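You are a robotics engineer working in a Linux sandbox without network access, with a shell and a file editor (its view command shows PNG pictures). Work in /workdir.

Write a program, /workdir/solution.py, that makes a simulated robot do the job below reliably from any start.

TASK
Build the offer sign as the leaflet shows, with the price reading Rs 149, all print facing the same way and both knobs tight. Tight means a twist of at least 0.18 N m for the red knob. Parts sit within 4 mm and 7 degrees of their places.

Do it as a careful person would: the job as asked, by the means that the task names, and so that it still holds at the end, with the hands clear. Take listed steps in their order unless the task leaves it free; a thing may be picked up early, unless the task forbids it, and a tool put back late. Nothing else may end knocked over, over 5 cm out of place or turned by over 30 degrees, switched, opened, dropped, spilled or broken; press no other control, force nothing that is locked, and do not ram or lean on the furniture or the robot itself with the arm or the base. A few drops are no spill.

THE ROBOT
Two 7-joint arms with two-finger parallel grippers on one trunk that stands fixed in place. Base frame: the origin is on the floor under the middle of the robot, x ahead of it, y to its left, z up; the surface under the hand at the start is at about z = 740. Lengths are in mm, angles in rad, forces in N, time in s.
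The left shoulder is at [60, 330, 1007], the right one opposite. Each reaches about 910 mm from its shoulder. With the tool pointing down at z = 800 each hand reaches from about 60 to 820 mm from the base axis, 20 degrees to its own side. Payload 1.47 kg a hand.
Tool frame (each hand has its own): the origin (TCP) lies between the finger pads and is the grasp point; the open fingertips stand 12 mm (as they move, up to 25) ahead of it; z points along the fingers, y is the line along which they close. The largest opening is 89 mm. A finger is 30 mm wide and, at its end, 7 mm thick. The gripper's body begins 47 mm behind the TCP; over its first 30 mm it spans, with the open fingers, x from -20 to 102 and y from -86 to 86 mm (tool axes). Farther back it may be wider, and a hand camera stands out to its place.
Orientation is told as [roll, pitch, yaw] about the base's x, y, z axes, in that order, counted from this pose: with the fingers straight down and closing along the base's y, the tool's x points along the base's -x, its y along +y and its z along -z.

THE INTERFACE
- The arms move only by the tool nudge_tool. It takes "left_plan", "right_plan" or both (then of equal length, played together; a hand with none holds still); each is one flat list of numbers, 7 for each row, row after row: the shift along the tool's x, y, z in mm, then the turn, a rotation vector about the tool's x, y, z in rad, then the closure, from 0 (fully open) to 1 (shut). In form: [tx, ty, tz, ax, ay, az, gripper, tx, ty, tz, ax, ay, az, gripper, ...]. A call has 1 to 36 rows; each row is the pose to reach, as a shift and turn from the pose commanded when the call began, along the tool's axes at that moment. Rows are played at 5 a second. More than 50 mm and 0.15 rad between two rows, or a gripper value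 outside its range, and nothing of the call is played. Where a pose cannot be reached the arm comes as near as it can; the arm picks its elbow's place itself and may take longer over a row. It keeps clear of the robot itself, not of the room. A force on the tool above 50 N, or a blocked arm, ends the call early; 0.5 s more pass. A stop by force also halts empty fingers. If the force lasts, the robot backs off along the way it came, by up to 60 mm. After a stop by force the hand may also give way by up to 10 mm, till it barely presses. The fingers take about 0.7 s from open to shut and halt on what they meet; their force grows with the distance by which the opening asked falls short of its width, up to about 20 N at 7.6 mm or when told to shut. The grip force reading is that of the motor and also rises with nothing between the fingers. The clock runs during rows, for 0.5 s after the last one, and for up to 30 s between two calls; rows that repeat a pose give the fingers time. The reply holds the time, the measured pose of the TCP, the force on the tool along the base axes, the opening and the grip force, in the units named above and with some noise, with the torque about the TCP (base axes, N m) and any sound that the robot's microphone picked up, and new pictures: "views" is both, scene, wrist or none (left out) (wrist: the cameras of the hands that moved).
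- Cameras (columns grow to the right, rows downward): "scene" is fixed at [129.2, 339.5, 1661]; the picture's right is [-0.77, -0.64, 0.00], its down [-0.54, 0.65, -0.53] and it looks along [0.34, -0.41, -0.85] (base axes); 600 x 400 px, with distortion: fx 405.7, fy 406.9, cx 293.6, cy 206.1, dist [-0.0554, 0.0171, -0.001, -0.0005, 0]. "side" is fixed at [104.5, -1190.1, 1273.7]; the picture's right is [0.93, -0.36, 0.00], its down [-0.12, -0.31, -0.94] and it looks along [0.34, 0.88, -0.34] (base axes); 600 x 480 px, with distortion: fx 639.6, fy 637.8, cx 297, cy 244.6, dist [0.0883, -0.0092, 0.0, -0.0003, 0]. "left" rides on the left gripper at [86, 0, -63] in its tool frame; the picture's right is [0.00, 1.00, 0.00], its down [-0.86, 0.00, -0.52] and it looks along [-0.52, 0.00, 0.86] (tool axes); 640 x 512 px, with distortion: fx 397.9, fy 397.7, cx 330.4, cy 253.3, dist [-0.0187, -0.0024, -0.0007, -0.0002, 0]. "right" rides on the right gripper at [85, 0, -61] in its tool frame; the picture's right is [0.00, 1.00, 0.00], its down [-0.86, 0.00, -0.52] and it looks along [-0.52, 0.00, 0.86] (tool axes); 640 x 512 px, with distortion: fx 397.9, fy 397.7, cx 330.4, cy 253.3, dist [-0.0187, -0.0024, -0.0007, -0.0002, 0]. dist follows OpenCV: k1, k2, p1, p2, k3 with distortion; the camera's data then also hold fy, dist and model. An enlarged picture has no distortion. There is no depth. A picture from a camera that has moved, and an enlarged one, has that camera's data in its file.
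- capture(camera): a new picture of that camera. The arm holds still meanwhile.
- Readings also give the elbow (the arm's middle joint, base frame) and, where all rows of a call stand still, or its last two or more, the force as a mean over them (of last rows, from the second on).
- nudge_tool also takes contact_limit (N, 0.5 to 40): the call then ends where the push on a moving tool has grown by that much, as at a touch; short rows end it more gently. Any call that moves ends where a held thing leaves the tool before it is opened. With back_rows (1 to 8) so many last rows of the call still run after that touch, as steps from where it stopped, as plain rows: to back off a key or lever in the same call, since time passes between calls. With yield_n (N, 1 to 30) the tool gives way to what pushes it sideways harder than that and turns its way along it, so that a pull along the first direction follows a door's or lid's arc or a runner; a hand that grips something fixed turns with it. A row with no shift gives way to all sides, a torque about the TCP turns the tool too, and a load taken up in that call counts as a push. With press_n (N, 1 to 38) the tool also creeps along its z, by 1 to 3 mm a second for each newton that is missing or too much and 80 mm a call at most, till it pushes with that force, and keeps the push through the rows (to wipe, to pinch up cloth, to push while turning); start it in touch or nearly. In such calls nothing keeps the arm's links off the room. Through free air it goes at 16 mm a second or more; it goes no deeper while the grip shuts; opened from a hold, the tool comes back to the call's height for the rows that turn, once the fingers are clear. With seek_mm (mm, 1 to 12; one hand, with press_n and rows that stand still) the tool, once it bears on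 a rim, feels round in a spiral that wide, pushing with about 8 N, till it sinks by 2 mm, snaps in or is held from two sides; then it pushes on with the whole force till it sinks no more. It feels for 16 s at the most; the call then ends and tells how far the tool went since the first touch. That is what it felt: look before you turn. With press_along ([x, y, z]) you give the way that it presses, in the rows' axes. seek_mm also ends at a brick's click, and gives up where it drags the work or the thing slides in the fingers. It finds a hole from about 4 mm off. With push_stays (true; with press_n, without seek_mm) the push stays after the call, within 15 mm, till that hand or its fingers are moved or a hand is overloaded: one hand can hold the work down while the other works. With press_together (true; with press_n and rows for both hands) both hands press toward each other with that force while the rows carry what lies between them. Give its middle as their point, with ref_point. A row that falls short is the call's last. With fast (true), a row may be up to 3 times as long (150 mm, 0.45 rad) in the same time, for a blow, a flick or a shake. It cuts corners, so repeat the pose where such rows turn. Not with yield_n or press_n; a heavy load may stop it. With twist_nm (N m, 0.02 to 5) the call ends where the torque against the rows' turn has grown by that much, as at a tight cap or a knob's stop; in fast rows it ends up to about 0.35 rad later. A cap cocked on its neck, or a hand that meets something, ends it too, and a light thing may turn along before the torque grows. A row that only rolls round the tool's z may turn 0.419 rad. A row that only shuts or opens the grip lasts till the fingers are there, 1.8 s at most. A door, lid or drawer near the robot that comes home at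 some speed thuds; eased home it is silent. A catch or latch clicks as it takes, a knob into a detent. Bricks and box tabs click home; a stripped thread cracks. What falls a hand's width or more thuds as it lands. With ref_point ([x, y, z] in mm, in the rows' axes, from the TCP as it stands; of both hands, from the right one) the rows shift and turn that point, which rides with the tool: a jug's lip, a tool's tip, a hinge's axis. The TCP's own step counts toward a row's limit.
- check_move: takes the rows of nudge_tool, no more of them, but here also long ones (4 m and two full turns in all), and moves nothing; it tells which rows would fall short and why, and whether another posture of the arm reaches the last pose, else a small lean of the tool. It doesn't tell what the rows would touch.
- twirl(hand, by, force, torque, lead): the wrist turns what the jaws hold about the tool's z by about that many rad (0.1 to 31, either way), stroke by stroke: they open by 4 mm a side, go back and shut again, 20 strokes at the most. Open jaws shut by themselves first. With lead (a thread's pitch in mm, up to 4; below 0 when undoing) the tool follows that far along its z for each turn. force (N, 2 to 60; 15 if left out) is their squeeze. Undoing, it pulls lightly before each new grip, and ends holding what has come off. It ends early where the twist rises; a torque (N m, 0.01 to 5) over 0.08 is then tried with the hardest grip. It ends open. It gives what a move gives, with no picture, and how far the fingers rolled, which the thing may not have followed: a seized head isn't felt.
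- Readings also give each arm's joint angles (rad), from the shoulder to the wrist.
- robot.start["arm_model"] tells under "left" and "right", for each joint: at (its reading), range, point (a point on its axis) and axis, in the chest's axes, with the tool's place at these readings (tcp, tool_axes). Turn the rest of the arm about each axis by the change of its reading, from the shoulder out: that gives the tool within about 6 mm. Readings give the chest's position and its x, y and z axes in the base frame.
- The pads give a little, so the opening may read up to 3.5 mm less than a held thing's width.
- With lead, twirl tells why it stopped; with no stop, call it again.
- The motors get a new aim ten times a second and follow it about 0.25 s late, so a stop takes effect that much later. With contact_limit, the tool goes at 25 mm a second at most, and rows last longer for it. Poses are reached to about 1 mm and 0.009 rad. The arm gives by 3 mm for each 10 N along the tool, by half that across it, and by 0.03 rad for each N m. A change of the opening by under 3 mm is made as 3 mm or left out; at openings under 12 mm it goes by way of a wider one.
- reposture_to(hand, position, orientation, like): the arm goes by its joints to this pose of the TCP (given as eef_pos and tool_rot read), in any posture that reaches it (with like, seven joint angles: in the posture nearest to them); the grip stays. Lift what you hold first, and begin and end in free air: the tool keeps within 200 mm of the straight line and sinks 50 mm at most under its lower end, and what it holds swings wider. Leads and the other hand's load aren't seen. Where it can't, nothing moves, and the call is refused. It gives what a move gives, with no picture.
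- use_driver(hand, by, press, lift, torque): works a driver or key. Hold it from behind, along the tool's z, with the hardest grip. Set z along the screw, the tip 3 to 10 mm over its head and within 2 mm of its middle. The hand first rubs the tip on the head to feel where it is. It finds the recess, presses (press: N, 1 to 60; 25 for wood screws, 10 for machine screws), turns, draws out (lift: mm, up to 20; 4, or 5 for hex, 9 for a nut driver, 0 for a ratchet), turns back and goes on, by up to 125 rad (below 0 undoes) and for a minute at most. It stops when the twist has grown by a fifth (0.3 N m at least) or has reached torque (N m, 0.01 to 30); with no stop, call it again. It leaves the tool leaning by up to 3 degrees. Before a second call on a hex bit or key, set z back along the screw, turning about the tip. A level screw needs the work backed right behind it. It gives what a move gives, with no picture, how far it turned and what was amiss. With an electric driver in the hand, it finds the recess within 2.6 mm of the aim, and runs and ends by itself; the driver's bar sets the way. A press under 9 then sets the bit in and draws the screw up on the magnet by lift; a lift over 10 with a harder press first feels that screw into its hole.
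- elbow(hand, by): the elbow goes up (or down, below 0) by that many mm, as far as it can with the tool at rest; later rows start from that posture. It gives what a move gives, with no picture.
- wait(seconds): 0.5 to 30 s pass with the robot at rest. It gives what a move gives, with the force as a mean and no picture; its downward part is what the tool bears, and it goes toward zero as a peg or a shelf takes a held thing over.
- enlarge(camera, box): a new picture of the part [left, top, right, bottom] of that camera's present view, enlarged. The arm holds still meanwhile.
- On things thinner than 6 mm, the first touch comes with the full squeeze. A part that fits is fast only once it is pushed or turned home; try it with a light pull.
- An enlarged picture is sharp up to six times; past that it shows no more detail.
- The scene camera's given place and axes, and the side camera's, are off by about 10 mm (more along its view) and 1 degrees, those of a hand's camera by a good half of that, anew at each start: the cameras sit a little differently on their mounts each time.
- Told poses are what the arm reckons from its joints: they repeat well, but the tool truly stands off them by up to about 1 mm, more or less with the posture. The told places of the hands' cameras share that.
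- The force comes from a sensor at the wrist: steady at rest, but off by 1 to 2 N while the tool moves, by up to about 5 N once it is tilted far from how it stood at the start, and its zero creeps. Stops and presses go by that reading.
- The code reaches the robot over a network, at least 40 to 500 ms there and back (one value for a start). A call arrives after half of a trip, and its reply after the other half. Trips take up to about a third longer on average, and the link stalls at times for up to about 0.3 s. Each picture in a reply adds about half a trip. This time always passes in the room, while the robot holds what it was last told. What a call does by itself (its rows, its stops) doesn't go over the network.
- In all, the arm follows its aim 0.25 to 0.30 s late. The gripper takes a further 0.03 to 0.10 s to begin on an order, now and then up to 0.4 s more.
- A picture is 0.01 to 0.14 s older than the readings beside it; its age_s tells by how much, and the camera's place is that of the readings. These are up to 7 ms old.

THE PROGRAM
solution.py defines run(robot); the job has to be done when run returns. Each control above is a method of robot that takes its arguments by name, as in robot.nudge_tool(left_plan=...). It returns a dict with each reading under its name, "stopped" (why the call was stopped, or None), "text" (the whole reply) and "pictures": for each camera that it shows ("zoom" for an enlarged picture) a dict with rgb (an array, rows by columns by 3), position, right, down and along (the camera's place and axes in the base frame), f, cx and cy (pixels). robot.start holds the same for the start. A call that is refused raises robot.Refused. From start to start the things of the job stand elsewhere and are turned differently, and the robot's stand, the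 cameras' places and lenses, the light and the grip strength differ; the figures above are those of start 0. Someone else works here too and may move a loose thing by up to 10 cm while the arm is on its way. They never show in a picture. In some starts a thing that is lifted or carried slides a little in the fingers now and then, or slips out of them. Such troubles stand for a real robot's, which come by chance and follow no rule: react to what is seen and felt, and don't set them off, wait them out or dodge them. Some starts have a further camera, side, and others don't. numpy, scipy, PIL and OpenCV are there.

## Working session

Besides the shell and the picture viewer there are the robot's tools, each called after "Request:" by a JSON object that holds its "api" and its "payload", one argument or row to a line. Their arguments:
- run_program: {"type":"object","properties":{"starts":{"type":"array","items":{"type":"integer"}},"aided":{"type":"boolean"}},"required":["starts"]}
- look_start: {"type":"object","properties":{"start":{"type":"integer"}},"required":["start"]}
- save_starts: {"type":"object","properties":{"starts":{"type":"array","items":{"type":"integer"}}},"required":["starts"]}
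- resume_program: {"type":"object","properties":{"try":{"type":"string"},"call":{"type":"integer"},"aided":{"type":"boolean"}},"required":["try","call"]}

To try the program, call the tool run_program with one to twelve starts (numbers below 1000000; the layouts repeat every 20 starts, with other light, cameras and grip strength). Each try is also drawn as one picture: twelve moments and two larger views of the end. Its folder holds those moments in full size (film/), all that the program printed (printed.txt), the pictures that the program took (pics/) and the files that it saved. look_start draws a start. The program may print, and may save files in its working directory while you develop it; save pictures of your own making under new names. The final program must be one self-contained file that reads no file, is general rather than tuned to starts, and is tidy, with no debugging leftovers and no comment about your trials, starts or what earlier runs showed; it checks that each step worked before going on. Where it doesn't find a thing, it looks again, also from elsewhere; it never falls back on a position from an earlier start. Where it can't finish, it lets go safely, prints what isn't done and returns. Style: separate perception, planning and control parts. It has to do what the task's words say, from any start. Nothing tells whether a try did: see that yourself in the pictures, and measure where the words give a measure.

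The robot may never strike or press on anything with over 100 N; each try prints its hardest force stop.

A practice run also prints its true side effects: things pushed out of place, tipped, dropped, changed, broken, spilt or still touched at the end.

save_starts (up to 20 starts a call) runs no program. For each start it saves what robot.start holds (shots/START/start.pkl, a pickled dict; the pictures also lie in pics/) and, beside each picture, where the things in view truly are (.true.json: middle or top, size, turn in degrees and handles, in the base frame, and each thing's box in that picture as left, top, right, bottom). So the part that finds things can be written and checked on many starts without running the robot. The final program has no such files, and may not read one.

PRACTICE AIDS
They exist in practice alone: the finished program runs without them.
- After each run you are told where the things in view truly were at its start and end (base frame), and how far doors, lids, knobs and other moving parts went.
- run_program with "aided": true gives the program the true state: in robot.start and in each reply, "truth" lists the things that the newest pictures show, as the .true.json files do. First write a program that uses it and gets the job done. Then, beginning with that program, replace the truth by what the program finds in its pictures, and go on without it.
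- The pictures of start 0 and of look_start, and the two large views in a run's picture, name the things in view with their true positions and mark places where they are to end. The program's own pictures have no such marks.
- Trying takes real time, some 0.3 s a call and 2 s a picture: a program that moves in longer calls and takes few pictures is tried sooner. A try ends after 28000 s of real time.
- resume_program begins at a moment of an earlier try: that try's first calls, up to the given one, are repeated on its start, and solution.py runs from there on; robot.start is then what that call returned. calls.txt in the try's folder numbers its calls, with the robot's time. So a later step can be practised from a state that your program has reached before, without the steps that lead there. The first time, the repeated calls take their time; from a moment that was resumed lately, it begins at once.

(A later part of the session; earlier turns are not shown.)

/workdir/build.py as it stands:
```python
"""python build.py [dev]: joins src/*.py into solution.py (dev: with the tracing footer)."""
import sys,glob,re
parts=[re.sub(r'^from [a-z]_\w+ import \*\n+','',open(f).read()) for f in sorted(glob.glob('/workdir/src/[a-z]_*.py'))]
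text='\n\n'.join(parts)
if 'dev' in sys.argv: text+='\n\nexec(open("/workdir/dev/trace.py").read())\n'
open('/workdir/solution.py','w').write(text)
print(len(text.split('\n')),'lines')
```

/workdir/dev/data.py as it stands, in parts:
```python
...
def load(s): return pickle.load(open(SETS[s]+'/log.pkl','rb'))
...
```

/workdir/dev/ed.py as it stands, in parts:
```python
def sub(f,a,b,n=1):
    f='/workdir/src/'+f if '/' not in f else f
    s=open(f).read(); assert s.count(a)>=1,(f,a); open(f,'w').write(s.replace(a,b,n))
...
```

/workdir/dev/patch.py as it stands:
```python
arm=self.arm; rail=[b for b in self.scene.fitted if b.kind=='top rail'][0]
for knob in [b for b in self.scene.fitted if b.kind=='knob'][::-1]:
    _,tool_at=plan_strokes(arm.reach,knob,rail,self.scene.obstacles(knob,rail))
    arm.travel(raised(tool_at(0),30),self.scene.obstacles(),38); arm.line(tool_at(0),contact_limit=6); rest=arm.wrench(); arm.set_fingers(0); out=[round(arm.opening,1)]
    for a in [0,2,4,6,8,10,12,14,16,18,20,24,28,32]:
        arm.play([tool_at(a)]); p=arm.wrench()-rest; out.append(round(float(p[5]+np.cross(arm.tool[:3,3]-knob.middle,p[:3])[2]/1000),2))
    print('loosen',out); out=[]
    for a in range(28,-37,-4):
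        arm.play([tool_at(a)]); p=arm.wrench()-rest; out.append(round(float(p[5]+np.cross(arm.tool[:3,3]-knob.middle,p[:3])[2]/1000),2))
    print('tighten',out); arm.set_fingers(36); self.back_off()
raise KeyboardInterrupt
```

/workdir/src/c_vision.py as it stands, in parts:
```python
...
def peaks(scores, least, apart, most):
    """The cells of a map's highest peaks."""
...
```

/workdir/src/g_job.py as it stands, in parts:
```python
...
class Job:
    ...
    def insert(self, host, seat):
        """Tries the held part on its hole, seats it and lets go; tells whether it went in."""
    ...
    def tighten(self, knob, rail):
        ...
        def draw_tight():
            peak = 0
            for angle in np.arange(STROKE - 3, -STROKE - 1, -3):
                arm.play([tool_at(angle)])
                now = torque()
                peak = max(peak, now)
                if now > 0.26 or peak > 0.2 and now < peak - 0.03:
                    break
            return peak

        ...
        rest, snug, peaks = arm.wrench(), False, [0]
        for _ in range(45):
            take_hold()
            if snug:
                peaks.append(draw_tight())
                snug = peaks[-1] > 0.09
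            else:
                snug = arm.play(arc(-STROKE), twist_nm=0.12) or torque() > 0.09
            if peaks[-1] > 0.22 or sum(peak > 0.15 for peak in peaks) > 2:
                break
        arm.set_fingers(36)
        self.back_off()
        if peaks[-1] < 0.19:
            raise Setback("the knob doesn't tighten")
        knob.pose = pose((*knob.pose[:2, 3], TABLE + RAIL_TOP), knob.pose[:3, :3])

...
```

```bash
cd /workdir; cat src/d_find.py; cat dev/trace.py
```

```text
from c_vision import *

# =============================================================================
# Perception: the foot, and the cameras' places on the hands
# =============================================================================


def level(T, height=TABLE):
    """The upright pose at T's place and heading."""
    return pose((*T[:2, 3], height), turn(EZ, heading(T[:3, 0])))


def foot_sightings(view, others=()):
    """Fits of the foot to one picture, wherever it shows a yellow label on a dark plate."""
    dark, found = tone_slice([view], "dark", TABLE + PLATE_TOP), []
    for place, yaw in rectangles(tone_slice([view], "yellow", TABLE + PLATE_TOP), 131, 19, 0.25, 4):
        for angle in (yaw, yaw + 180):
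            T = pose((*place, TABLE), turn(EZ, angle)) @ pose((0, -LABEL_Y, 0))
            plate = apply(T, np.mgrid[-100:101:20, -15:41:14, 0:1].reshape(3, -1).T)
            if map_values(dark, plate).mean() > 0.45:
                body = Body("foot", T)
                result = fit(body, [view], spread(body.centred, (6, 6, 12), (1, 1, 3)), others)
                if result.support > 0.6 and abs(result.pose[2, 3] - TABLE) < 25 and lean(result.pose) < 4:
                    found.append((view, result))
    return found


def agreeing(sightings):
    """The best-supported group of sightings that put the foot in one place."""
    groups = [[other for other in sightings if np.all(np.less(gap(other[1].pose, one.pose), (32, 6)))]
              for _, one in sightings]
    return max(groups, key=lambda group: sum(result.support ** 4 for _, result in group), default=[])


def jaw_sighting(views):
    """A fit of the open fingers, which stay sharp in the mean of one camera's pictures."""
    view = copy.copy(views[0])
    view.image, view.screens = np.mean([other.image for other in views], axis=0), []
    return view, fit(Body("jaws", view.tool), [view], spread(view.tool, 5, 0.5), rounds=(1.0, 0.6, 0.25))


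def calibrate(camera, sightings, views):
    """Works out how a camera really sits on its hand, from sightings of the foot and of its own fingers.

    Returns the foot's pose, or None if the views disagree.
    """
    def record(view, result):
        frame = spread(result.pose, 1, np.degrees(1))
        doubt = np.linalg.inv(frame.T @ result.information @ frame + np.diag([1e-3] * 3 + [100] * 3))
        doubt += np.diag([0.3] * 3 + [0.001] * 3) ** 2
        return view, inverse(view.pose) @ result.pose, np.linalg.cholesky(np.linalg.inv(doubt)).T

    def miss(x, anchor, view, seen, weight):
        return weight @ difference(inverse(anchor) @ view.told @ stepped(np.eye(4), x[:6]) @ seen, np.eye(4))

    def misfit(x):
        return np.concatenate([*(miss(x, stepped(guess, x[6:]), *entry) for entry in records),
                               *(miss(x, entry[0].tool, *entry) for entry in jaws),
                               x / ([10] * 3 + [0.02] * 3 + [50, 50, 1, 0.002, 0.002, 0.2])])

    records = [record(*sighting) for sighting in sightings]
    jaws = [record(view, result) for view, result in [jaw_sighting(views)] if result.shares[0] > 0.85]
    while len(records) >= 3:
        guess = level(records[-1][0].told @ records[-1][1])
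        x = least_squares(misfit, np.zeros(12), loss="soft_l1", f_scale=2, x_scale=([1] * 3 + [0.003] * 3) * 2).x
        misses = np.linalg.norm(misfit(x).reshape(-1, 6), axis=1)[:len(records)]
        if misses.max() < 6:
            camera.error = stepped(np.eye(4), x[:6])
            return level(stepped(guess, x[6:]))
        del records[misses.argmax()]
    return None


# =============================================================================
# Perception: finding loose parts
# =============================================================================

ROLLS = [turn(EX, angle) for angle in (0, 40, -40, 90, -90, 180)]
UPENDED = pose((0, 0, 76), turn(EY, 180))
FLAT = [turn(EZ, way) @ turn(EX, 90 - rise) for way in (90, -90) for rise in (0, 30)]
# For each kind: the tone, height, length and width of what shows from above, and the attitudes that show so.
OUTLINES = {
    "price rail": [("red", 16, 226, 26, ROLLS)],
    "top rail": [("black", 16, 226, 26, ROLLS)],
    "knob": [("red", 16, 25, 25, [np.eye(3), turn(EX, 180)]),
             ("red", 22, 26, 14, [turn(EX, 90), turn(EX, -90)])],
    "block": [("white", 65, 38, 20, [np.eye(3), turn(EX, 180)]),
              ("white", 20, 58, 38, FLAT),
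              ("white", 37, 58, 20, [turn(EY, 90), turn(EY, -90)])],
    "post": [("white", 58, 20, 20, [turn(EZ, yaw) for yaw in (0, 30, 60)]),
             ("white", 14, 140, 12, [turn(EY, 93), turn(EY, -93)])],
    "poster": [("yellow", 45, 150, 14, [np.eye(3), turn(EZ, 180)])],
}


def resting(shape, rotation, place, floor):
    """The pose in which a shape with this attitude has its middle over the place and rests on the floor."""
    middle = rotation @ shape.middle
    return pose((*(place[:2] - middle[:2]), floor - (shape.corners @ rotation[2]).min()), rotation)


def best_views(body, views, others, count):
    """The views that show most of a body, and largest."""
    points, merits = apply(body.pose, body.shape.core), []
    for view in views:
        inside = view.project(points)[1] & (body.kind != "poster" or faces(view, body.pose))
        share = (inside & ~view.hides(points, others, body)).mean() if inside.any() else 0
        merits.append((share > 0.3) * share ** 2 / np.linalg.norm(body.middle - view.pose[:3, 3]))
    return [views[k] for k in np.argsort(merits)[::-1][:count] if merits[k] > 0]


def rests(body, others, table):
    """Whether a body lies on the table, or may lie on a tray or on another body; on its head it needs a flat floor."""
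    under = table.raised + sum(map(footprint, others))
    borne = map_values(under, apply(body.pose, body.shape.skin)).any()
    return -4 < body.bottom - TABLE < (6 if not borne else 12 if body.pose[2, 2] < -0.9 else 30)


def best_guess(guesses, views, others, table):
    """Fits each guess roughly and the better ones closely, and returns the best that rests on something."""
    def merit(pair):
        return pair[0].evidence + 4 * pair[0].pose[2, 2]

    kind = guesses[0].kind
    views = max((best_views(guess, views, others, 4) for guess in guesses[:2]), key=len)
    if len(views) < 2:
        return None
    turns = np.array((12, 4, 4) if "rail" in kind else (3, 1, 5) if kind == "poster" else (10, 10, 10))
    for shifts, share, rounds, keep in ((5, 1, (1.0,), 3), (2, 0.4, (1.0, 0.35), 1)):
        fits = [(fit(guess, views, spread(guess.centred, shifts, share * turns), others, rounds), guess.shape)
                for guess in guesses]
        guesses = [Body(kind, result.pose, shape, views, result.support)
                   for result, shape in sorted(fits, key=merit, reverse=True)]
        guesses = [guess for guess in guesses if guess.support > 0.3 and rests(guess, others, table)][:keep]
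        if guesses and kind == "block":
            poses = [guesses[0].pose, guesses[0].pose @ UPENDED]
            guesses += [Body(kind, max(poses, key=lambda T: T[2, 2]), SHAPES[text]) for text in ("1", "Rs")]
            guesses += [Body(kind, poses[1], guesses[0].shape)] * (keep > 1)
    return guesses[0] if guesses else None


def overlaps(body, other):
    return distance(apply(inverse(other.pose) @ body.pose, body.shape.core), other.shape.boxes) < 0


def detect(kind, views, others, table):
    """All parts of a kind that the views show on the table apart from the other bodies, the surest first."""
    found = []
    for tone, height, length, width, attitudes in OUTLINES[kind]:
        known, plane = [*others, *sure(found)], tone_slice(views, tone, TABLE + height) * table.open
        for other in known:
            if other.bottom < TABLE + height < other.top + 12 and other.kind != "foot":
                plane *= 1 - cv2.dilate(footprint(other), disc(3))
        for place, yaw in rectangles(plane, length, width, 0.25, 10):
            guesses = [Body(kind, resting(SHAPES[kind], turn(EZ, yaw) @ attitude, place, TABLE + floor))
                       for attitude in attitudes for floor in ((2, 14) if "rail" in kind and attitude[2, 2] == 1 else (5,))]
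            found += filter(None, [best_guess(guesses, views, known, table)])
    kept = []
    for body in sorted(found, key=lambda body: -body.support):
        if not any(overlaps(body, other) or overlaps(other, body) for other in [*others, *kept]):
            kept.append(body)
    return kept


def sure(bodies):
    return [body for body in bodies if body.support > 0.7]


# =============================================================================
# Perception: print
# =============================================================================

HALF_TURN = pose(rotation=turn(EZ, 180))


def face_picture(body, view, others, xs, y, zs):
    """A body's front as a view shows it, or None if it is hidden, far off or seen too obliquely."""
    x, z = np.meshgrid(xs, zs)
    points = apply(body.pose, np.stack([x, np.full(x.shape, y), z], axis=-1))
    eye = apply(inverse(body.pose), view.pose[:3, 3]) - (0, y, zs.mean())
    pixels, inside = view.project(points)
    if (-eye[1] / (eye @ eye) < 1 / 1000 or not inside.all()
            or view.hides(points[2:-2:3, 2:-2:3].reshape(-1, 3), others, body).mean() > 0.22):
        return None
    return sample(view.image, pixels)


def glyph(text):
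    """A block's face at one pixel to the mm."""
    half = BLOCK_WIDTHS[text] // 2 - 2
    canvas = np.ones((53 * 4, (2 * half + 1) * 4), np.float32)
    for stroke in STROKES[text]:
        cv2.polylines(canvas, [(np.array(stroke) + (half, -12)) * 4 + 2], False, 0, 14 if text == "Rs" else 21)
    return cv2.GaussianBlur(cv2.resize(canvas, None, fx=0.25, fy=0.25, interpolation=cv2.INTER_AREA), (0, 0), 1.2)


def likeness(face, text):
    matches = cv2.matchTemplate(face, glyph(text), cv2.TM_CCOEFF_NORMED)
    return matches[:, matches.shape[1] // 2 - 4:][:, :9].max()


def read_block(body, views, others):
    """What a block's front says: a text, "" if it is blank, or None if no view tells.

    A block whose print proves to stand on its head is turned over in the mind.
    """
    scores = []
    for view in views:
        face = face_picture(body, view, others, np.arange(-24.0, 25), -10, np.arange(9.0, 68))
        if face is not None:
            grey = np.ascontiguousarray(face[..., 1])
            ink = 1 - np.percentile(grey[15:50, 12:37], 6) / np.median(grey[15:50, 12:37].max(axis=0))
            scores.append([[(ink > 0.2) * likeness(picture, text) for picture in (grey, cv2.flip(grey, -1))]
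                           for text in STROKES])
    if not scores:
        return None
    both_ways = np.array(max(scores, key=np.max))
    best = both_ways.max(axis=1)
    second, first = np.argsort(best)[-2:]
    if best[first] > 0.68 and best[first] > best[second] + 0.04:
        if both_ways[first, 1] > both_ways[first, 0] + 0.06:
            body.pose = body.pose @ UPENDED
        return list(STROKES)[first]
    return "" if best[first] < 0.45 else None


def read_rail(body, views, others):
    """The rail's name if stars show on its front, "" if that is plain, or None if no view tells."""
    strengths = []
    for view in views:
        face = face_picture(body, view, others, np.arange(-75.0, 76), -13, np.arange(3.0, 13))
        if face is not None and np.median(tone_map(face, view.camera.table_colour, "red")) > 0.5:
            line = gaussian_filter1d(chroma(face)[0][2:-2].mean(axis=0), 2)
            strengths.append(np.median(line[STARS + 75] - (line[STARS + 63] + line[STARS + 87]) / 2))
    return None if not strengths else "price rail" if max(strengths) > 0.08 else ""


# =============================================================================
# Perception: the table and what else stands on it
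# =============================================================================


def disc(radius):
    return cv2.getStructuringElement(cv2.MORPH_ELLIPSE, (2 * int(radius / CELL) + 1,) * 2)


def footprint(body):
    """The map cells under a body."""
    mask = np.zeros(GRID.shape[:2], np.uint8)
    cells = (apply(body.pose, body.shape.corners)[:, :2] - GRID[0, 0]) / CELL + 0.5
    return cv2.fillConvexPoly(mask, cv2.convexHull(cells[:, ::-1].astype(np.int32)), 1)


def patches(mask, least):
    """The outlines of a mask's patches that cover at least so many square mm."""
    outlines = cv2.findContours(mask.astype(np.uint8), cv2.RETR_EXTERNAL, cv2.CHAIN_APPROX_SIMPLE)[0]
    return [outline for outline in outlines if cv2.contourArea(outline) * CELL ** 2 > least]


class Table:
    """Maps of the table: where it is bare, where parts may lie, its trays, and the clutter on it."""

    def __init__(self, views, foot):
        plain, wood = tone_slice(views, "table", TABLE), tone_slice(views, "wood", TABLE + 10)
        cores = patches(cv2.morphologyEx(np.uint8(plain > 0.25), cv2.MORPH_OPEN, disc(12)), 1e4)
        top = cv2.fillConvexPoly(np.zeros(plain.shape, np.uint8), cv2.convexHull(np.vstack(cores)), 1)
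        self.bare = top & (cv2.dilate(footprint(foot), disc(8)) | (plain > 0.04))
        self.trays = []
        for outline in patches(cv2.morphologyEx(np.uint8(wood > 0.16), cv2.MORPH_OPEN, disc(3)) & top, 1.5e4):
            (column, row), (length, width), angle = cv2.minAreaRect(outline)
            place = pose((*(GRID[0, 0] + CELL * np.array([row, column])), TABLE), turn(EZ, 90 - angle))
            self.trays.append(Body("tray", place, tray_shape(CELL * length, CELL * width)))
        self.raised = sum(map(footprint, self.trays), np.zeros_like(top))
        seen = sum(layer(view, view.clear(), TABLE) for view in views) > 0.5
        clutter = np.maximum.accumulate(top, axis=0) & seen & (self.bare + self.raised == 0)
        clutter = cv2.morphologyEx(cv2.morphologyEx(clutter, cv2.MORPH_CLOSE, disc(6)), cv2.MORPH_OPEN, disc(30))
        self.open = top & (cv2.dilate(clutter, disc(25)) == 0)
        clouds = []
        for height in np.arange(TABLE + 20, TABLE + 340, 20):
            clutter &= cv2.morphologyEx(np.uint8(tone_slice(views, "table", height) < 0.04), cv2.MORPH_CLOSE, disc(20))
            clouds.append(np.pad(GRID[::5, ::5][clutter[::5, ::5] > 0], ((0, 0), (0, 1)), constant_values=height))
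        self.clutter = np.vstack(clouds)


# =============================================================================
# Perception: what is known of the scene
# =============================================================================

# How many parts of each kind there are, and how well pictures must bear one out.
KIT = {"price rail": (1, 0.6), "top rail": (1, 0.6), "poster": (1, 0.6), "block": (6, 0.42), "post": (2, 0.55),
       "knob": (2, 0.55)}


def family(kind):
    return "block" if kind in BLOCK_WIDTHS else kind


class Scene:
    """The table, the foot with the parts that are fitted to it, and the loose parts."""

    def __init__(self):
        self.table = self.foot = None
        self.fitted, self.loose = [], []
        self.counted = False

    def bodies(self, *apart_from):
        return [body for body in (self.foot, *self.fitted, *self.loose) if body and body not in apart_from]

    def obstacles(self, *apart_from):
        """Points of all that a hand has to keep off. Until the parts are found, a post may stand anywhere."""
        clouds = [] if self.counted else [lattice((200, -650, TABLE + 165), (900, 650, TABLE + 165), 25)]
        if self.table:
            bodies = self.table.trays + self.bodies(*apart_from)
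            clouds += [self.table.clutter] + [apply(body.pose, body.shape.skin) for body in bodies]
        return np.vstack(clouds)

    def room(self, *apart_from):
        """A map of the distance to the nearest thing or edge on the table."""
        taken = sum(map(footprint, self.bodies(*apart_from)), self.table.raised)
        return CELL * cv2.distanceTransform(self.table.bare & (taken == 0), cv2.DIST_L2, 5)

    def move_sign(self, foot):
        for body in self.fitted:
            body.pose = foot @ inverse(self.foot.pose) @ body.pose
        self.foot.pose = foot

    def follow_sign(self, views, wider=4):
        """Updates the foot's pose from new views, and tells whether they show it."""
        result = follow(self.foot, views, self.bodies(), self.foot.centred, (2, 2, 0.3), (0.1, 0.1, 1), wider)
        if result.support > 0.5:
            self.move_sign(level(result.pose))
        return result.support > 0.5

    def follow_part(self, part, views):
        """Updates a loose part's pose from views of which the last is new, and tells whether that shows it.

        If the older views disagree, the part is taken to have slid a little on what it lies on.
        """
        result = follow(part, views, self.bodies(), part.centred, 1.5, (2, 1, 1) if "rail" in part.kind else 2, 3)
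        if result.shares[-1] < 0.7:
            slid = follow(part, views[-1:], self.bodies(), pose(part.middle), (2, 2, 0.5), (0.5, 0.5, 2), 3)
            if slid.shares[0] > max(0.6, result.shares[-1] + 0.15):
                result, views = slid, views[-1:]
        seen = result.shares[-1] > 0.45 and colour_match(part, result.pose, views[-1:], self.bodies()) > 0.45
        if seen:
            part.pose, part.views, part.support = result.pose, views, result.support
        return seen

    def is_gone(self, part, views):
        """Whether at least two views would show a part well, and don't."""
        clear = best_views(part, views, self.bodies(), 3)
        return len(clear) > 1 and fit(part, clear, spread(part.centred, 1.5, 1.5), self.bodies(), (1.0,)).support < 0.36

    def take_stock(self, views, spare=None):
        """Forgets the loose parts that the views show to be gone, and looks in them for the missing ones."""
        self.loose = [part for part in self.loose if not self.is_gone(part, views)]
        for kind, (count, least) in KIT.items():
            missing = count - sum(family(body.kind) == kind for body in [*self.bodies(), *filter(None, [spare])])
            if missing > 0:
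                for part in detect(kind, views, self.bodies(), self.table)[:missing]:
                    if part.support > least:
                        part.read = kind not in ("block", "price rail")
                        self.loose.append(part)
        self.counted = True

    def study(self, part, views):
        """Tells from the views which side of a block or the price rail is its front, and what a block says.

        A part of which only the back shows is turned round in the mind, and stays unread.
        """
        others = self.bodies(part)
        if part.kind == "block":
            better = best_guess([part], views, others, self.table)
            if better:
                part.pose, part.shape, part.views = better.pose, better.shape, better.views
        sides = [Body(part.kind, part.pose @ way, part.shape) for way in (np.eye(4), HALF_TURN)]
        prints = [(read_block if part.kind == "block" else read_rail)(side, views, others) for side in sides]
        if prints[1] and not prints[0] or prints == ["", None]:
            sides, prints = sides[::-1], prints[::-1]
        part.pose = sides[0].pose
        if prints[0] and not prints[1]:
            part.kind, part.shape, part.read = prints[0], SHAPES[prints[0]], True
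            part.pose = fit(part, part.views, spread(part.centred, 1.5, 1.5), others, (1.0,)).pose
        return prints
import pickle as _pk, time as _tm, traceback as _tb, os as _os
np.set_printoptions(suppress=True,linewidth=200)
_LOG=[]; _TR=[]; _ST={'clock':0,'pics':0,'depth':0}
def _t(*a):
    _TR.append('%5.0f #%d p%d '%(_ST['clock'],len(_LOG),_ST['pics'])+' '*_ST['depth']+' '.join(str(x) for x in a))
def _f(x):
    if isinstance(x,Body): return '%s@%s y%d l%d'%(x.kind,np.round(x.middle,1).tolist(),heading(x.pose[:3,0]),lean(x.pose))
    if isinstance(x,Grasp): return 'G(%s a%s w%.0f)'%(np.round(x.tool[:3,3]).astype(int).tolist(),np.round(x.tool[:3,2],1).tolist(),x.width)
    if isinstance(x,Arm): return x.hand
    if isinstance(x,View): return 'view'
    if isinstance(x,np.ndarray): return str(np.round(x[:3,3] if x.shape==(4,4) else x,2).tolist())
    if isinstance(x,(list,tuple)): return '['+','.join(_f(y) for y in x[:12])+']'
    if isinstance(x,float): return '%.1f'%x
    return str(x)
def _wrap(cls,name,after=None,before=True):
    fn=getattr(cls,name)
    def w(self,*a,**k):
        if before: _t(name,*map(_f,a))
        _ST['depth']+=1
        try: r=fn(self,*a,**k)
        except (Setback,Unfinished) as e:
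            if not getattr(e,'told',0): _t('!!',type(e).__name__,e); e.told=1; print('%.0fs'%_ST['clock'],name,'!!',e)
            raise
        finally: _ST['depth']-=1
        if after: _t('=',name,after(self,r,*a))
        return r
    setattr(cls,name,w)
for _n in ('survey','draw_foot_near','find_sign','search','read','lose','pick','set_down','take_anyhow','insert','confirm','tighten','recover','install','park'):
    if hasattr(Job,_n): _wrap(Job,_n)
_wrap(Scene,'take_stock',lambda s,r,*a:' | '.join(_f(b)+' s%.2f'%b.support for b in s.loose),False)
_wrap(Scene,'study',lambda s,r,*a:_f(a[0])+' '+str(r),False)
_wrap(Arm,'wrench',lambda s,r:_f(r)+' at '+_f(s.tool)+' w%.1f'%s.opening,False)
_wrap(Arm,'set_fingers',lambda s,r,o:'%.0f -> %.1f %sN'%(o,s.reading('gripper_width'),s.reading('gripper_force')),False)
_wrap(Arm,'unwind')
_wrap(Job,'inspect')
_fit=fit; _LAST=[None]
def fit(*a,**k):
    _LAST[0]=_fit(*a,**k); return _LAST[0]
_gone=Scene.is_gone
def _is_gone(s,p,v):
    _LAST[0]=None; r=_gone(s,p,v)
    if r or (p in s.fitted and _LAST[0]): _t('gone?',_f(p),r,'s%.2f c%.2f'%(_LAST[0].support,_LAST[0].colour),np.round(_LAST[0].counts))
    return r
Scene.is_gone=_is_gone
_persist=Job.persist
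def _persist2(s,action,*a):
    def act(*b):
        try: return action(*b)
        except (ValueError,cv2.error): _t(_tb.format_exc()); print(_tb.format_exc()[-500:]); raise
    return _persist(s,act,*a)
Job.persist=_persist2
_follow=follow; _FITS=[]
def follow(body,views,others,frame,*a,**k):
    r=_follow(body,views,others,frame,*a,**k); d=difference(inverse(frame)@r.pose@inverse(body.pose)@frame,np.eye(4))
    _t('follow',body.kind,'s%.2f c%.2f'%(r.support,r.colour),np.round(r.shares,2),np.round(r.counts).astype(int),'d',np.round(d[:3],1),np.round(np.degrees(d[3:]),1))
    if _os.environ.get('REPLAY'): _FITS.append((len(_LOG),Body(body.kind,body.pose,body.shape),r,views,body,[Body(o.kind,o.pose,o.shape) for o in others if o is not body]))
    return r
_calibrate=calibrate
def calibrate(camera,sightings,views):
    r=_calibrate(camera,sightings,views); j=jaw_sighting(views); _t('calibrate',len(sightings),_f(r),'jaws %.2f'%j[1].shares[0],np.round(difference(inverse(j[0].tool)@j[1].pose,np.eye(4))[:3],1),np.round(difference(camera.error,np.eye(4))*[1,1,1,1e3,1e3,1e3],1)); return r
_plan_drag=plan_drag
def plan_drag(*a):
    r=_plan_drag(*a); _t('plan_drag',r and (r[0],_f(r[1]),_f(r[2][0]),round(heading(r[2][0][:3,0])),_f(r[2][-1]),round(heading(r[2][-1][:3,0])),len(r[2]))); return r
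class _Rec:
    def __init__(s,r): s._r=r; s.start=r.start; s.Refused=r.Refused
    def __getattr__(s,n):
        def c(**k):
            r=getattr(s._r,n)(**k); q={a:b for a,b in r.items() if a!='pictures'}
            q['pictures']={a:{**p,'rgb':cv2.imencode('.png',p['rgb'],[16,1])[1] if not _os.environ.get('REPLAY') else None} for a,p in (r.get('pictures') or {}).items()}
            _ST['pics']+=len(q['pictures']); _LOG.append((n,k,q)); _ST['clock']=r.get('clock',_ST['clock'])
            std=('clock','left_','right_','chest','text','pictures','truth','left joints','right joints')
            ex=[l for l in r['text'].split('\n') if l.strip() and not l.startswith(std)]
            if n!='capture' and (ex or r.get('stopped')): _t('>>',n,{a:b for a,b in k.items() if 'plan' not in a},' / '.join(ex)[:260])
            return r
        return c
class _Unp(_pk.Unpickler):
    def find_class(s,m,n): return globals()[n] if m.startswith('sol_') else super().find_class(m,n)
    def persistent_load(s,k): return s.robot if k=='robot' else SHAPES[k]
_init=Job.__init__
def _job_init(self,robot):
    globals()['job']=self
    if not robot.start['clock']: return _init(self,robot)
    u=_Unp(open('/workdir/dev/snaps/'+min(_os.listdir('/workdir/dev/snaps'),key=lambda f:abs(float(f[:-4])-robot.start['clock'])),'rb')); u.robot=robot
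    where,state=u.load(); self.__dict__.update(state); _ST['clock']=robot.start['clock']
    self.survey=lambda:None
    if where!='draw_foot_near': self.draw_foot_near=lambda:None
    if _os.path.exists('/workdir/dev/patch.py'): exec(open('/workdir/dev/patch.py').read(),globals(),{'self':self,'where':where})
    install,tighten_last,done=self.install,self.tighten_last,len(self.scene.fitted); n=[0]
    def skip(f,late):
        def g(*a):
            if not late and n[0]<done: n[0]+=1; return True
            if late and n[0]<=done and len(self.scene.fitted)==done and not (where=='tighten_last' and n[0]==done): return True
            stop=_os.path.exists('/workdir/dev/stop.txt') and int(open('/workdir/dev/stop.txt').read())
            if not late and stop and len(self.scene.fitted)>=done+stop: raise KeyboardInterrupt
            return f(*a)
        return g
    self.install,self.tighten_last=skip(install,False),skip(tighten_last,True)
Job.__init__=_job_init
_run=run
def run(robot):
    t0=_tm.process_time()
    try: _run(_Rec(robot))
    except KeyboardInterrupt: print('stopped as asked')
    except Exception:
        _t(_tb.format_exc()); print(_tb.format_exc()[-700:])
    finally:
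        print('sim %.0fs cpu %.0fs calls %d'%(_ST['clock'],_tm.process_time()-t0,len(_LOG)))
        if not _os.environ.get('REPLAY'):
            _pk.dump((dict(robot.start),_LOG),open('rec.pkl','wb')); open('sol.py','w').write(open('/workdir/solution.py').read()); open('trace.txt','w').write('\n'.join(_TR)+'\n')
```

```bash
cd /workdir; mv dev/patch.py dev/patch_knob.txt; rm -f dev/stop.txt; ls runs/028_start45 runs/028_start45/*/ | head -40; cat runs/028_start45/printed.txt | cut -c1-400; python - <<'E'
import pickle
s,L=pickle.load(open('runs/028_start45/rec.pkl','rb'))
print(s.keys())
t=[q.get('truth') for n,k,q in L if q.get('truth')]
print(len(t))
if t:
    for x in t[-1]: print(x)
E
```

```text
runs/028_start45:
calls.txt
film
film.png
printed.txt
rec.pkl
sol.py
solution.py
trace.txt

runs/028_start45/film/:
00_1245s.png
01_1245s.png
02_1311s.png
03_1311s.png
04_1311s.png
05_1311s.png
06_1380s.png
07_1380s.png
08_1380s.png
09_1380s.png
10_1404s.png
11_1404s.png
loosen [27.6, 0.01, -0.19, -0.19, -0.19, -0.18, -0.12, -0.13, -0.14, -0.11, -0.12, -0.09, -0.06, 0.03, -0.21]
tighten [0.25, 0.22, 0.24, 0.19, 0.19, 0.14, 0.15, 0.1, 0.07, 0.0, 0.12, 0.24, 0.21, 0.2, 0.26, 0.13, 0.13]
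loosen [27.6, -0.02, -0.19, -0.19, -0.16, -0.15, -0.15, -0.14, -0.13, -0.09, -0.1, -0.09, -0.05, -0.01, -0.13]
tighten [0.21, 0.21, 0.21, 0.18, 0.27, 0.15, 0.11, 0.11, 0.05, -0.0, 0.18, 0.24, 0.21, 0.17, 0.15, 0.14, 0.1]
stopped as asked
sim 1403s cpu 1s calls 136
dict_keys(['stopped', 'text', 'clock', 'left_eef_pos', 'left_tool_rot', 'left_wrist_force', 'left_wrist_torque', 'left_gripper_width', 'left_gripper_force', 'left_joint angles', 'left_elbow', 'right_eef_pos', 'right_tool_rot', 'right_wrist_force', 'right_wrist_torque', 'right_gripper_width', 'right_gripper_force', 'right_joint angles', 'right_elbow', "right joints allow a turn about the tool's z of", 'chest position', 'chest axes', 'truth', 'pictures', 'arm_model'])
136
{'name': 'sign foot', 'centre': [416.0, -34.0, 757.0], 'size': [250.0, 100.0, 34.0], 'yaw': 86.0, 'tilt': 0, 'foot_top_z': [740.0, 774.0]}
{'name': 'sign post', 'centre': [423.0, 65.0, 830.0], 'size': [21.0, 21.0, 156.0], 'yaw': -8.0, 'tilt': 0, 'foot_top_z': [752.0, 908.0]}
{'name': 'sign post', 'centre': [408.0, -134.0, 830.0], 'size': [21.0, 21.0, 156.0], 'yaw': 173.0, 'tilt': 0, 'foot_top_z': [752.0, 908.0]}
{'name': 'red price rail', 'centre': [416.0, -34.0, 815.0], 'size': [226.0, 26.0, 16.0], 'yaw': 86.0, 'tilt': 0, 'foot_top_z': [807.0, 823.0]}
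{'name': 'rupee price block', 'centre': [411.0, -93.0, 846.0], 'size': [44.0, 20.0, 66.0], 'yaw': 86.0, 'tilt': 0, 'foot_top_z': [813.0, 879.0]}
{'name': 'one price block', 'centre': [414.0, -52.0, 846.0], 'size': [30.0, 20.0, 66.0], 'yaw': 86.0, 'tilt': 0, 'foot_top_z': [813.0, 879.0]}
{'name': 'four price block', 'centre': [417.0, -14.0, 846.0], 'size': [38.0, 20.0, 66.0], 'yaw': 86.0, 'tilt': 0, 'foot_top_z': [813.0, 879.0]}
{'name': 'nine price block', 'centre': [420.0, 27.0, 846.0], 'size': [39.0, 20.0, 66.0], 'yaw': 85.0, 'tilt': 0, 'foot_top_z': [813.0, 879.0]}
{'name': 'black top rail', 'centre': [415.0, -33.0, 900.0], 'size': [226.0, 26.0, 26.0], 'yaw': -94.0, 'tilt': 0, 'foot_top_z': [887.0, 913.0]}
{'name': 'offer poster', 'centre': [599.0, -323.0, 781.0], 'size': [150.0, 1.0, 70.0], 'yaw': -96.0, 'tilt': 2, 'foot_top_z': [746.0, 816.0]}
{'name': 'red knob', 'centre': [423.0, 66.0, 905.0], 'size': [28.0, 27.0, 16.0], 'yaw': 144.0, 'tilt': 0, 'foot_top_z': [897.0, 913.0]}
{'name': 'red knob', 'centre': [408.0, -134.0, 905.0], 'size': [28.0, 27.0, 16.0], 'yaw': 144.0, 'tilt': 0, 'foot_top_z': [897.0, 913.0]}
{'name': 'five price block', 'centre': [526.0, -315.0, 781.0], 'size': [40.0, 20.0, 66.0], 'yaw': -96.0, 'tilt': 0, 'foot_top_z': [748.0, 814.0]}
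{'name': 'price block tray', 'centre': [491.0, -311.0, 752.0], 'size': [220.0, 270.0, 24.0], 'yaw': -96.0, 'tilt': 0, 'foot_top_z': [740.0, 764.0]}
{'name': 'seven price block', 'centre': [443.0, -381.0, 781.0], 'size': [37.0, 20.0, 66.0], 'yaw': -96.0, 'tilt': 0, 'foot_top_z': [748.0, 814.0]}
{'name': 'sign frame tray', 'centre': [448.0, 253.0, 754.0], 'size': [220.0, 270.0, 28.0], 'yaw': -103.0, 'tilt': 0, 'foot_top_z': [740.0, 768.0]}
```

```bash
cd /workdir; cat src/b_parts.py; ls shots | head -30
```

```text
from a_geom import *

# =============================================================================
# The parts. Each has its origin under its middle, z up and its print toward -y.
# =============================================================================

TABLE = 740.0
SPAN = 100.0
PLATE_TOP, SOCKET_TOP, COLLAR_TOP, SHOULDER, RAIL_TOP, STUD_TOP, RIDGE_TOP = 12, 34, 66.6, 147, 157, 168, 173
BLOCK_WIDTHS = {"Rs": 44, "1": 30, "4": 38, "9": 39, "5": 40, "7": 37}
POCKETS = {"Rs": -59.7, "1": -18.6, "4": 19.4, "9": 61.9}
LABEL_Y = -36.1
STARS = np.arange(-60, 61, 30)
# The strokes of each block's print, as lines through points (x, z) of its face.
STROKES = {
    "Rs": [[(-16, 23), (-16, 52), (-6, 52), (-1, 48), (-1, 42), (-6, 38), (-16, 38)], [(-9, 38), (-1, 23)],
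           [(14, 39), (10, 41), (6, 38), (7, 34), (14, 30), (15, 26), (10, 23), (6, 25)]],
    "1": [[(0, 18), (0, 59)]],
    "4": [[(-12, 59), (-12, 38), (12, 38)], [(12, 59), (12, 18)]],
    "9": [[(12, 38), (-12, 38), (-12, 59), (12, 59), (12, 18), (-12, 18)]],
    "5": [[(12, 59), (-12, 59), (-12, 38), (12, 38), (12, 18), (-12, 18)]],
    "7": [[(-12, 59), (12, 59), (12, 18)]],
}


def foot_shape():
    shape = Shape("dark")
    shape.block(250, 100, 0, PLATE_TOP, radius=3)
    for x in (-SPAN, SPAN):
        shape.block(22.8, 22.8, PLATE_TOP, SOCKET_TOP, radius=0.4, x=x)
        shape.rectangle(x, 0, SOCKET_TOP, 16.5, 16.5)
    shape.rectangle(0, LABEL_Y, PLATE_TOP + 0.6, 131, 19.1)
    shape.marks = "dark", lattice((-118, -20, PLATE_TOP), (118, 44, PLATE_TOP), 12)
    return shape


def post_shape():
    shape = Shape(None, symmetry=4)
    shape.block(11.9, 11.9, 0, 135, radius=0.5)
    shape.block(20.8, 20.8, 49.4, 54.6, radius=0.4)
    shape.solid((-2.2, -2.2, 135), (2.2, 2.2, 155))
    shape.rod(3, 136, 154)
    shape.circle(0, 156, 2)
    shape.marks = "white", np.vstack([lattice((-8, -8, 53), (8, 8, 53), 16), lattice((-3, -3, 135), (3, 3, 135), 6)])
    return shape


def price_rail_shape():
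    shape = Shape("red")
    shape.block(226, 25.9, 0, 16, radius=0.5)
    for x in (-SPAN, SPAN):
        shape.rectangle(x, 0, 16, 15, 15)
        shape.rectangle(x, 0, 0, 15, 15, up=-1)
    for x in POCKETS.values():
        shape.rectangle(x, 0, 16, 21.5, 11.5)
    return shape


def top_rail_shape():
    shape = Shape("black", symmetry=2)
    shape.block(226, 26, 0, 9.8, radius=0.5)
    shape.block(161, 10, 9.8, 26, radius=0.3)
    shape.rectangle(0, 0, 26, 156, 4.5)
    for x in (-SPAN, SPAN):
        shape.circle(x, 9.8, 3.5)
    return shape


def block_shape(width):
    shape = Shape("white")
    shape.block(width, 19.9, 10, 66, radius=0.8)
    shape.block(20, 10, 0, 10, radius=0.5)
    return shape


def knob_shape():
    shape = Shape("red", symmetry=10)
    shape.prism(10, 14.06, 5, 16)
    shape.circle(0, 16, 3.3)
    shape.rod(7.8, 0, 5)
    for half in ((13.2, 4.3), (11.0, 8.2), (4.3, 13.2)):
        shape.solid((-half[0], -half[1], 5), (*half, 16))
    shape.solid((-5.5, -5.5, 0), (5.5, 5.5, 5))
    return shape


def poster_shape():
    """Its lower edge is left out, as a slot hides that."""
    shape = Shape(None)
    shape.block(150, 1.2, 0, 70)
    shape.edge((-75, -0.6, 52), (75, -0.6, 52), -EY)
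    shape.edges = shape.edges[shape.edges[:, 2] > 18]
    shape.marks = "yellow", lattice((-66, 0, 29), (66, 0, 47), 20)
    return shape


def tray_shape(length, width):
    shape = Shape(None)
    x, y = length / 2, width / 2
    for low, high in (((-x, -y), (x, 4 - y)), ((-x, y - 4), (x, y)), ((-x, -y), (4 - x, y)), ((x - 4, -y), (x, y))):
        shape.solid((*low, 8), (*high, 14))
    return shape


def jaws_shape():
    """The outline of the open fingers as the hand's camera sees it, in the tool frame."""
    shape = Shape(None)
    shape.solid((-1, -1, -1), (1, 1, 1))
    for side in (1, -1):
        shape.edge((15, 52.6 * side, 3), (15, 52.6 * side, 10), EX, side * EY)
        shape.edge((15, 48.6 * side, 11), (15, 51.6 * side, 11), EX, EZ)
        shape.edge((13, 44.6 * side, 10.55), (-12, 44.6 * side, 10.55), -side * EY, EZ)
        shape.edge((-14, 44.6 * side, 8.5), (-14, 44.6 * side, -3.5), -side * EY, -EX)
    shape.marks = "black", lattice((0, -48, 0), (0, 48, 0), 96)
    return shape


SHAPES = {"jaws": jaws_shape(), "foot": foot_shape(), "post": post_shape(), "price rail": price_rail_shape(),
          "top rail": top_rail_shape(), "knob": knob_shape(), "poster": poster_shape(),
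          "block": block_shape(38), **{text: block_shape(width) for text, width in BLOCK_WIDTHS.items()}}


@dataclass(eq=False)
class Body:
    """A thing in the room, the views that it was found in, and whether its front is known."""
    kind: str
    pose: np.ndarray
    shape: Shape = None
    views: list = field(default_factory=list)
    support: float = 0.0
    read: bool = False

    def __post_init__(self):
        self.shape = self.shape or SHAPES[self.kind]

    @property
    def middle(self):
        return apply(self.pose, self.shape.middle)

    @property
    def centred(self):
        return pose(self.middle, self.pose[:3, :3])

    @property
    def bottom(self):
        return apply(self.pose, self.shape.corners)[:, 2].min()

    @property
    def top(self):
        return apply(self.pose, self.shape.corners)[:, 2].max()


def fingertip(opening):
    """How far the fingertips stand ahead of the TCP."""
    return np.sqrt(55 ** 2 - (opening / 2 - 9) ** 2) - 29.7


def finger_boxes(opening):
    """Both fingers with their links and the palm, in the tool frame."""
    half, tip = opening / 2, fingertip(opening)
    finger = np.array([[(-16, half, tip - 42), (16, half + 7, tip)],
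                       [(-9, half + 7, tip - 42), (9, half + 14, tip - 6)],
                       [(-14, half + 1, tip - 62), (14, half + 22, tip - 42)],
                       [(-14, 0.6 * half, tip - 95), (14, 0.74 * half + 53.5, tip - 52)]])
    mirrored = np.sort(finger * (1, -1, 1), axis=1)
    return np.concatenate([finger, mirrored, [[(-22, -54, -80), (22, 54, -47)]]])


def hand_boxes(opening):
    """The whole hand with its wrist and camera, in the tool frame."""
    rest = [[(-38, -54, -150), (38, 54, -80)], [(-45, -45, -290), (45, 45, -150)],
            [(70, -15, -94), (108, 15, -56)], [(30, -7, -130), (80, 7, -80)], [(-60, -20, -116), (-30, 20, -74)]]
    return np.concatenate([finger_boxes(opening), rest])
0
1
10
11
12
13
14
15
16
17
18
19
2
3
4
5
6
7
8
9
```

```bash
cd /workdir; cat dev/ed.py; python - <<'E'
import sys; sys.path.insert(0,'dev')
from ed import *
sub('src/g_job.py','if now > 0.26 or peak > 0.2 and now < peak - 0.03:','if now > 0.27 or peak > 0.2 and now < peak - 0.03:')
sub('src/g_job.py','if peaks[-1] > 0.22 or sum(peak > 0.15 for peak in peaks) > 2:','if peaks[-1] > 0.27 or sum(peak > 0.2 for peak in peaks) > 1 or sum(peak > 0.15 for peak in peaks) > 3:')
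sub('src/g_job.py','if peaks[-1] < 0.19:','if max(peaks) < 0.19:')
E
python build.py dev; cat dev/tr.sh
```

```text
def sub(f,a,b,n=1):
    f='/workdir/src/'+f if '/' not in f else f
    s=open(f).read(); assert s.count(a)>=1,(f,a); open(f,'w').write(s.replace(a,b,n))
def between(f,a,b,new):
    f='/workdir/src/'+f if '/' not in f else f
    s=open(f).read(); i=s.index(a); j=s.index(b,i+1) if b else len(s); open(f,'w').write(s[:i]+new+s[j:])
2184 lines
#!/bin/bash
# tr.sh run from to [exclude-regex] [width]: trace lines between two sim times
awk -v a=$2 -v b=$3 '$1>=a && $1<=b' /workdir/runs/$1/trace.txt | grep -v "${4:-NOTHING}" | cut -c1-${5:-170}
```

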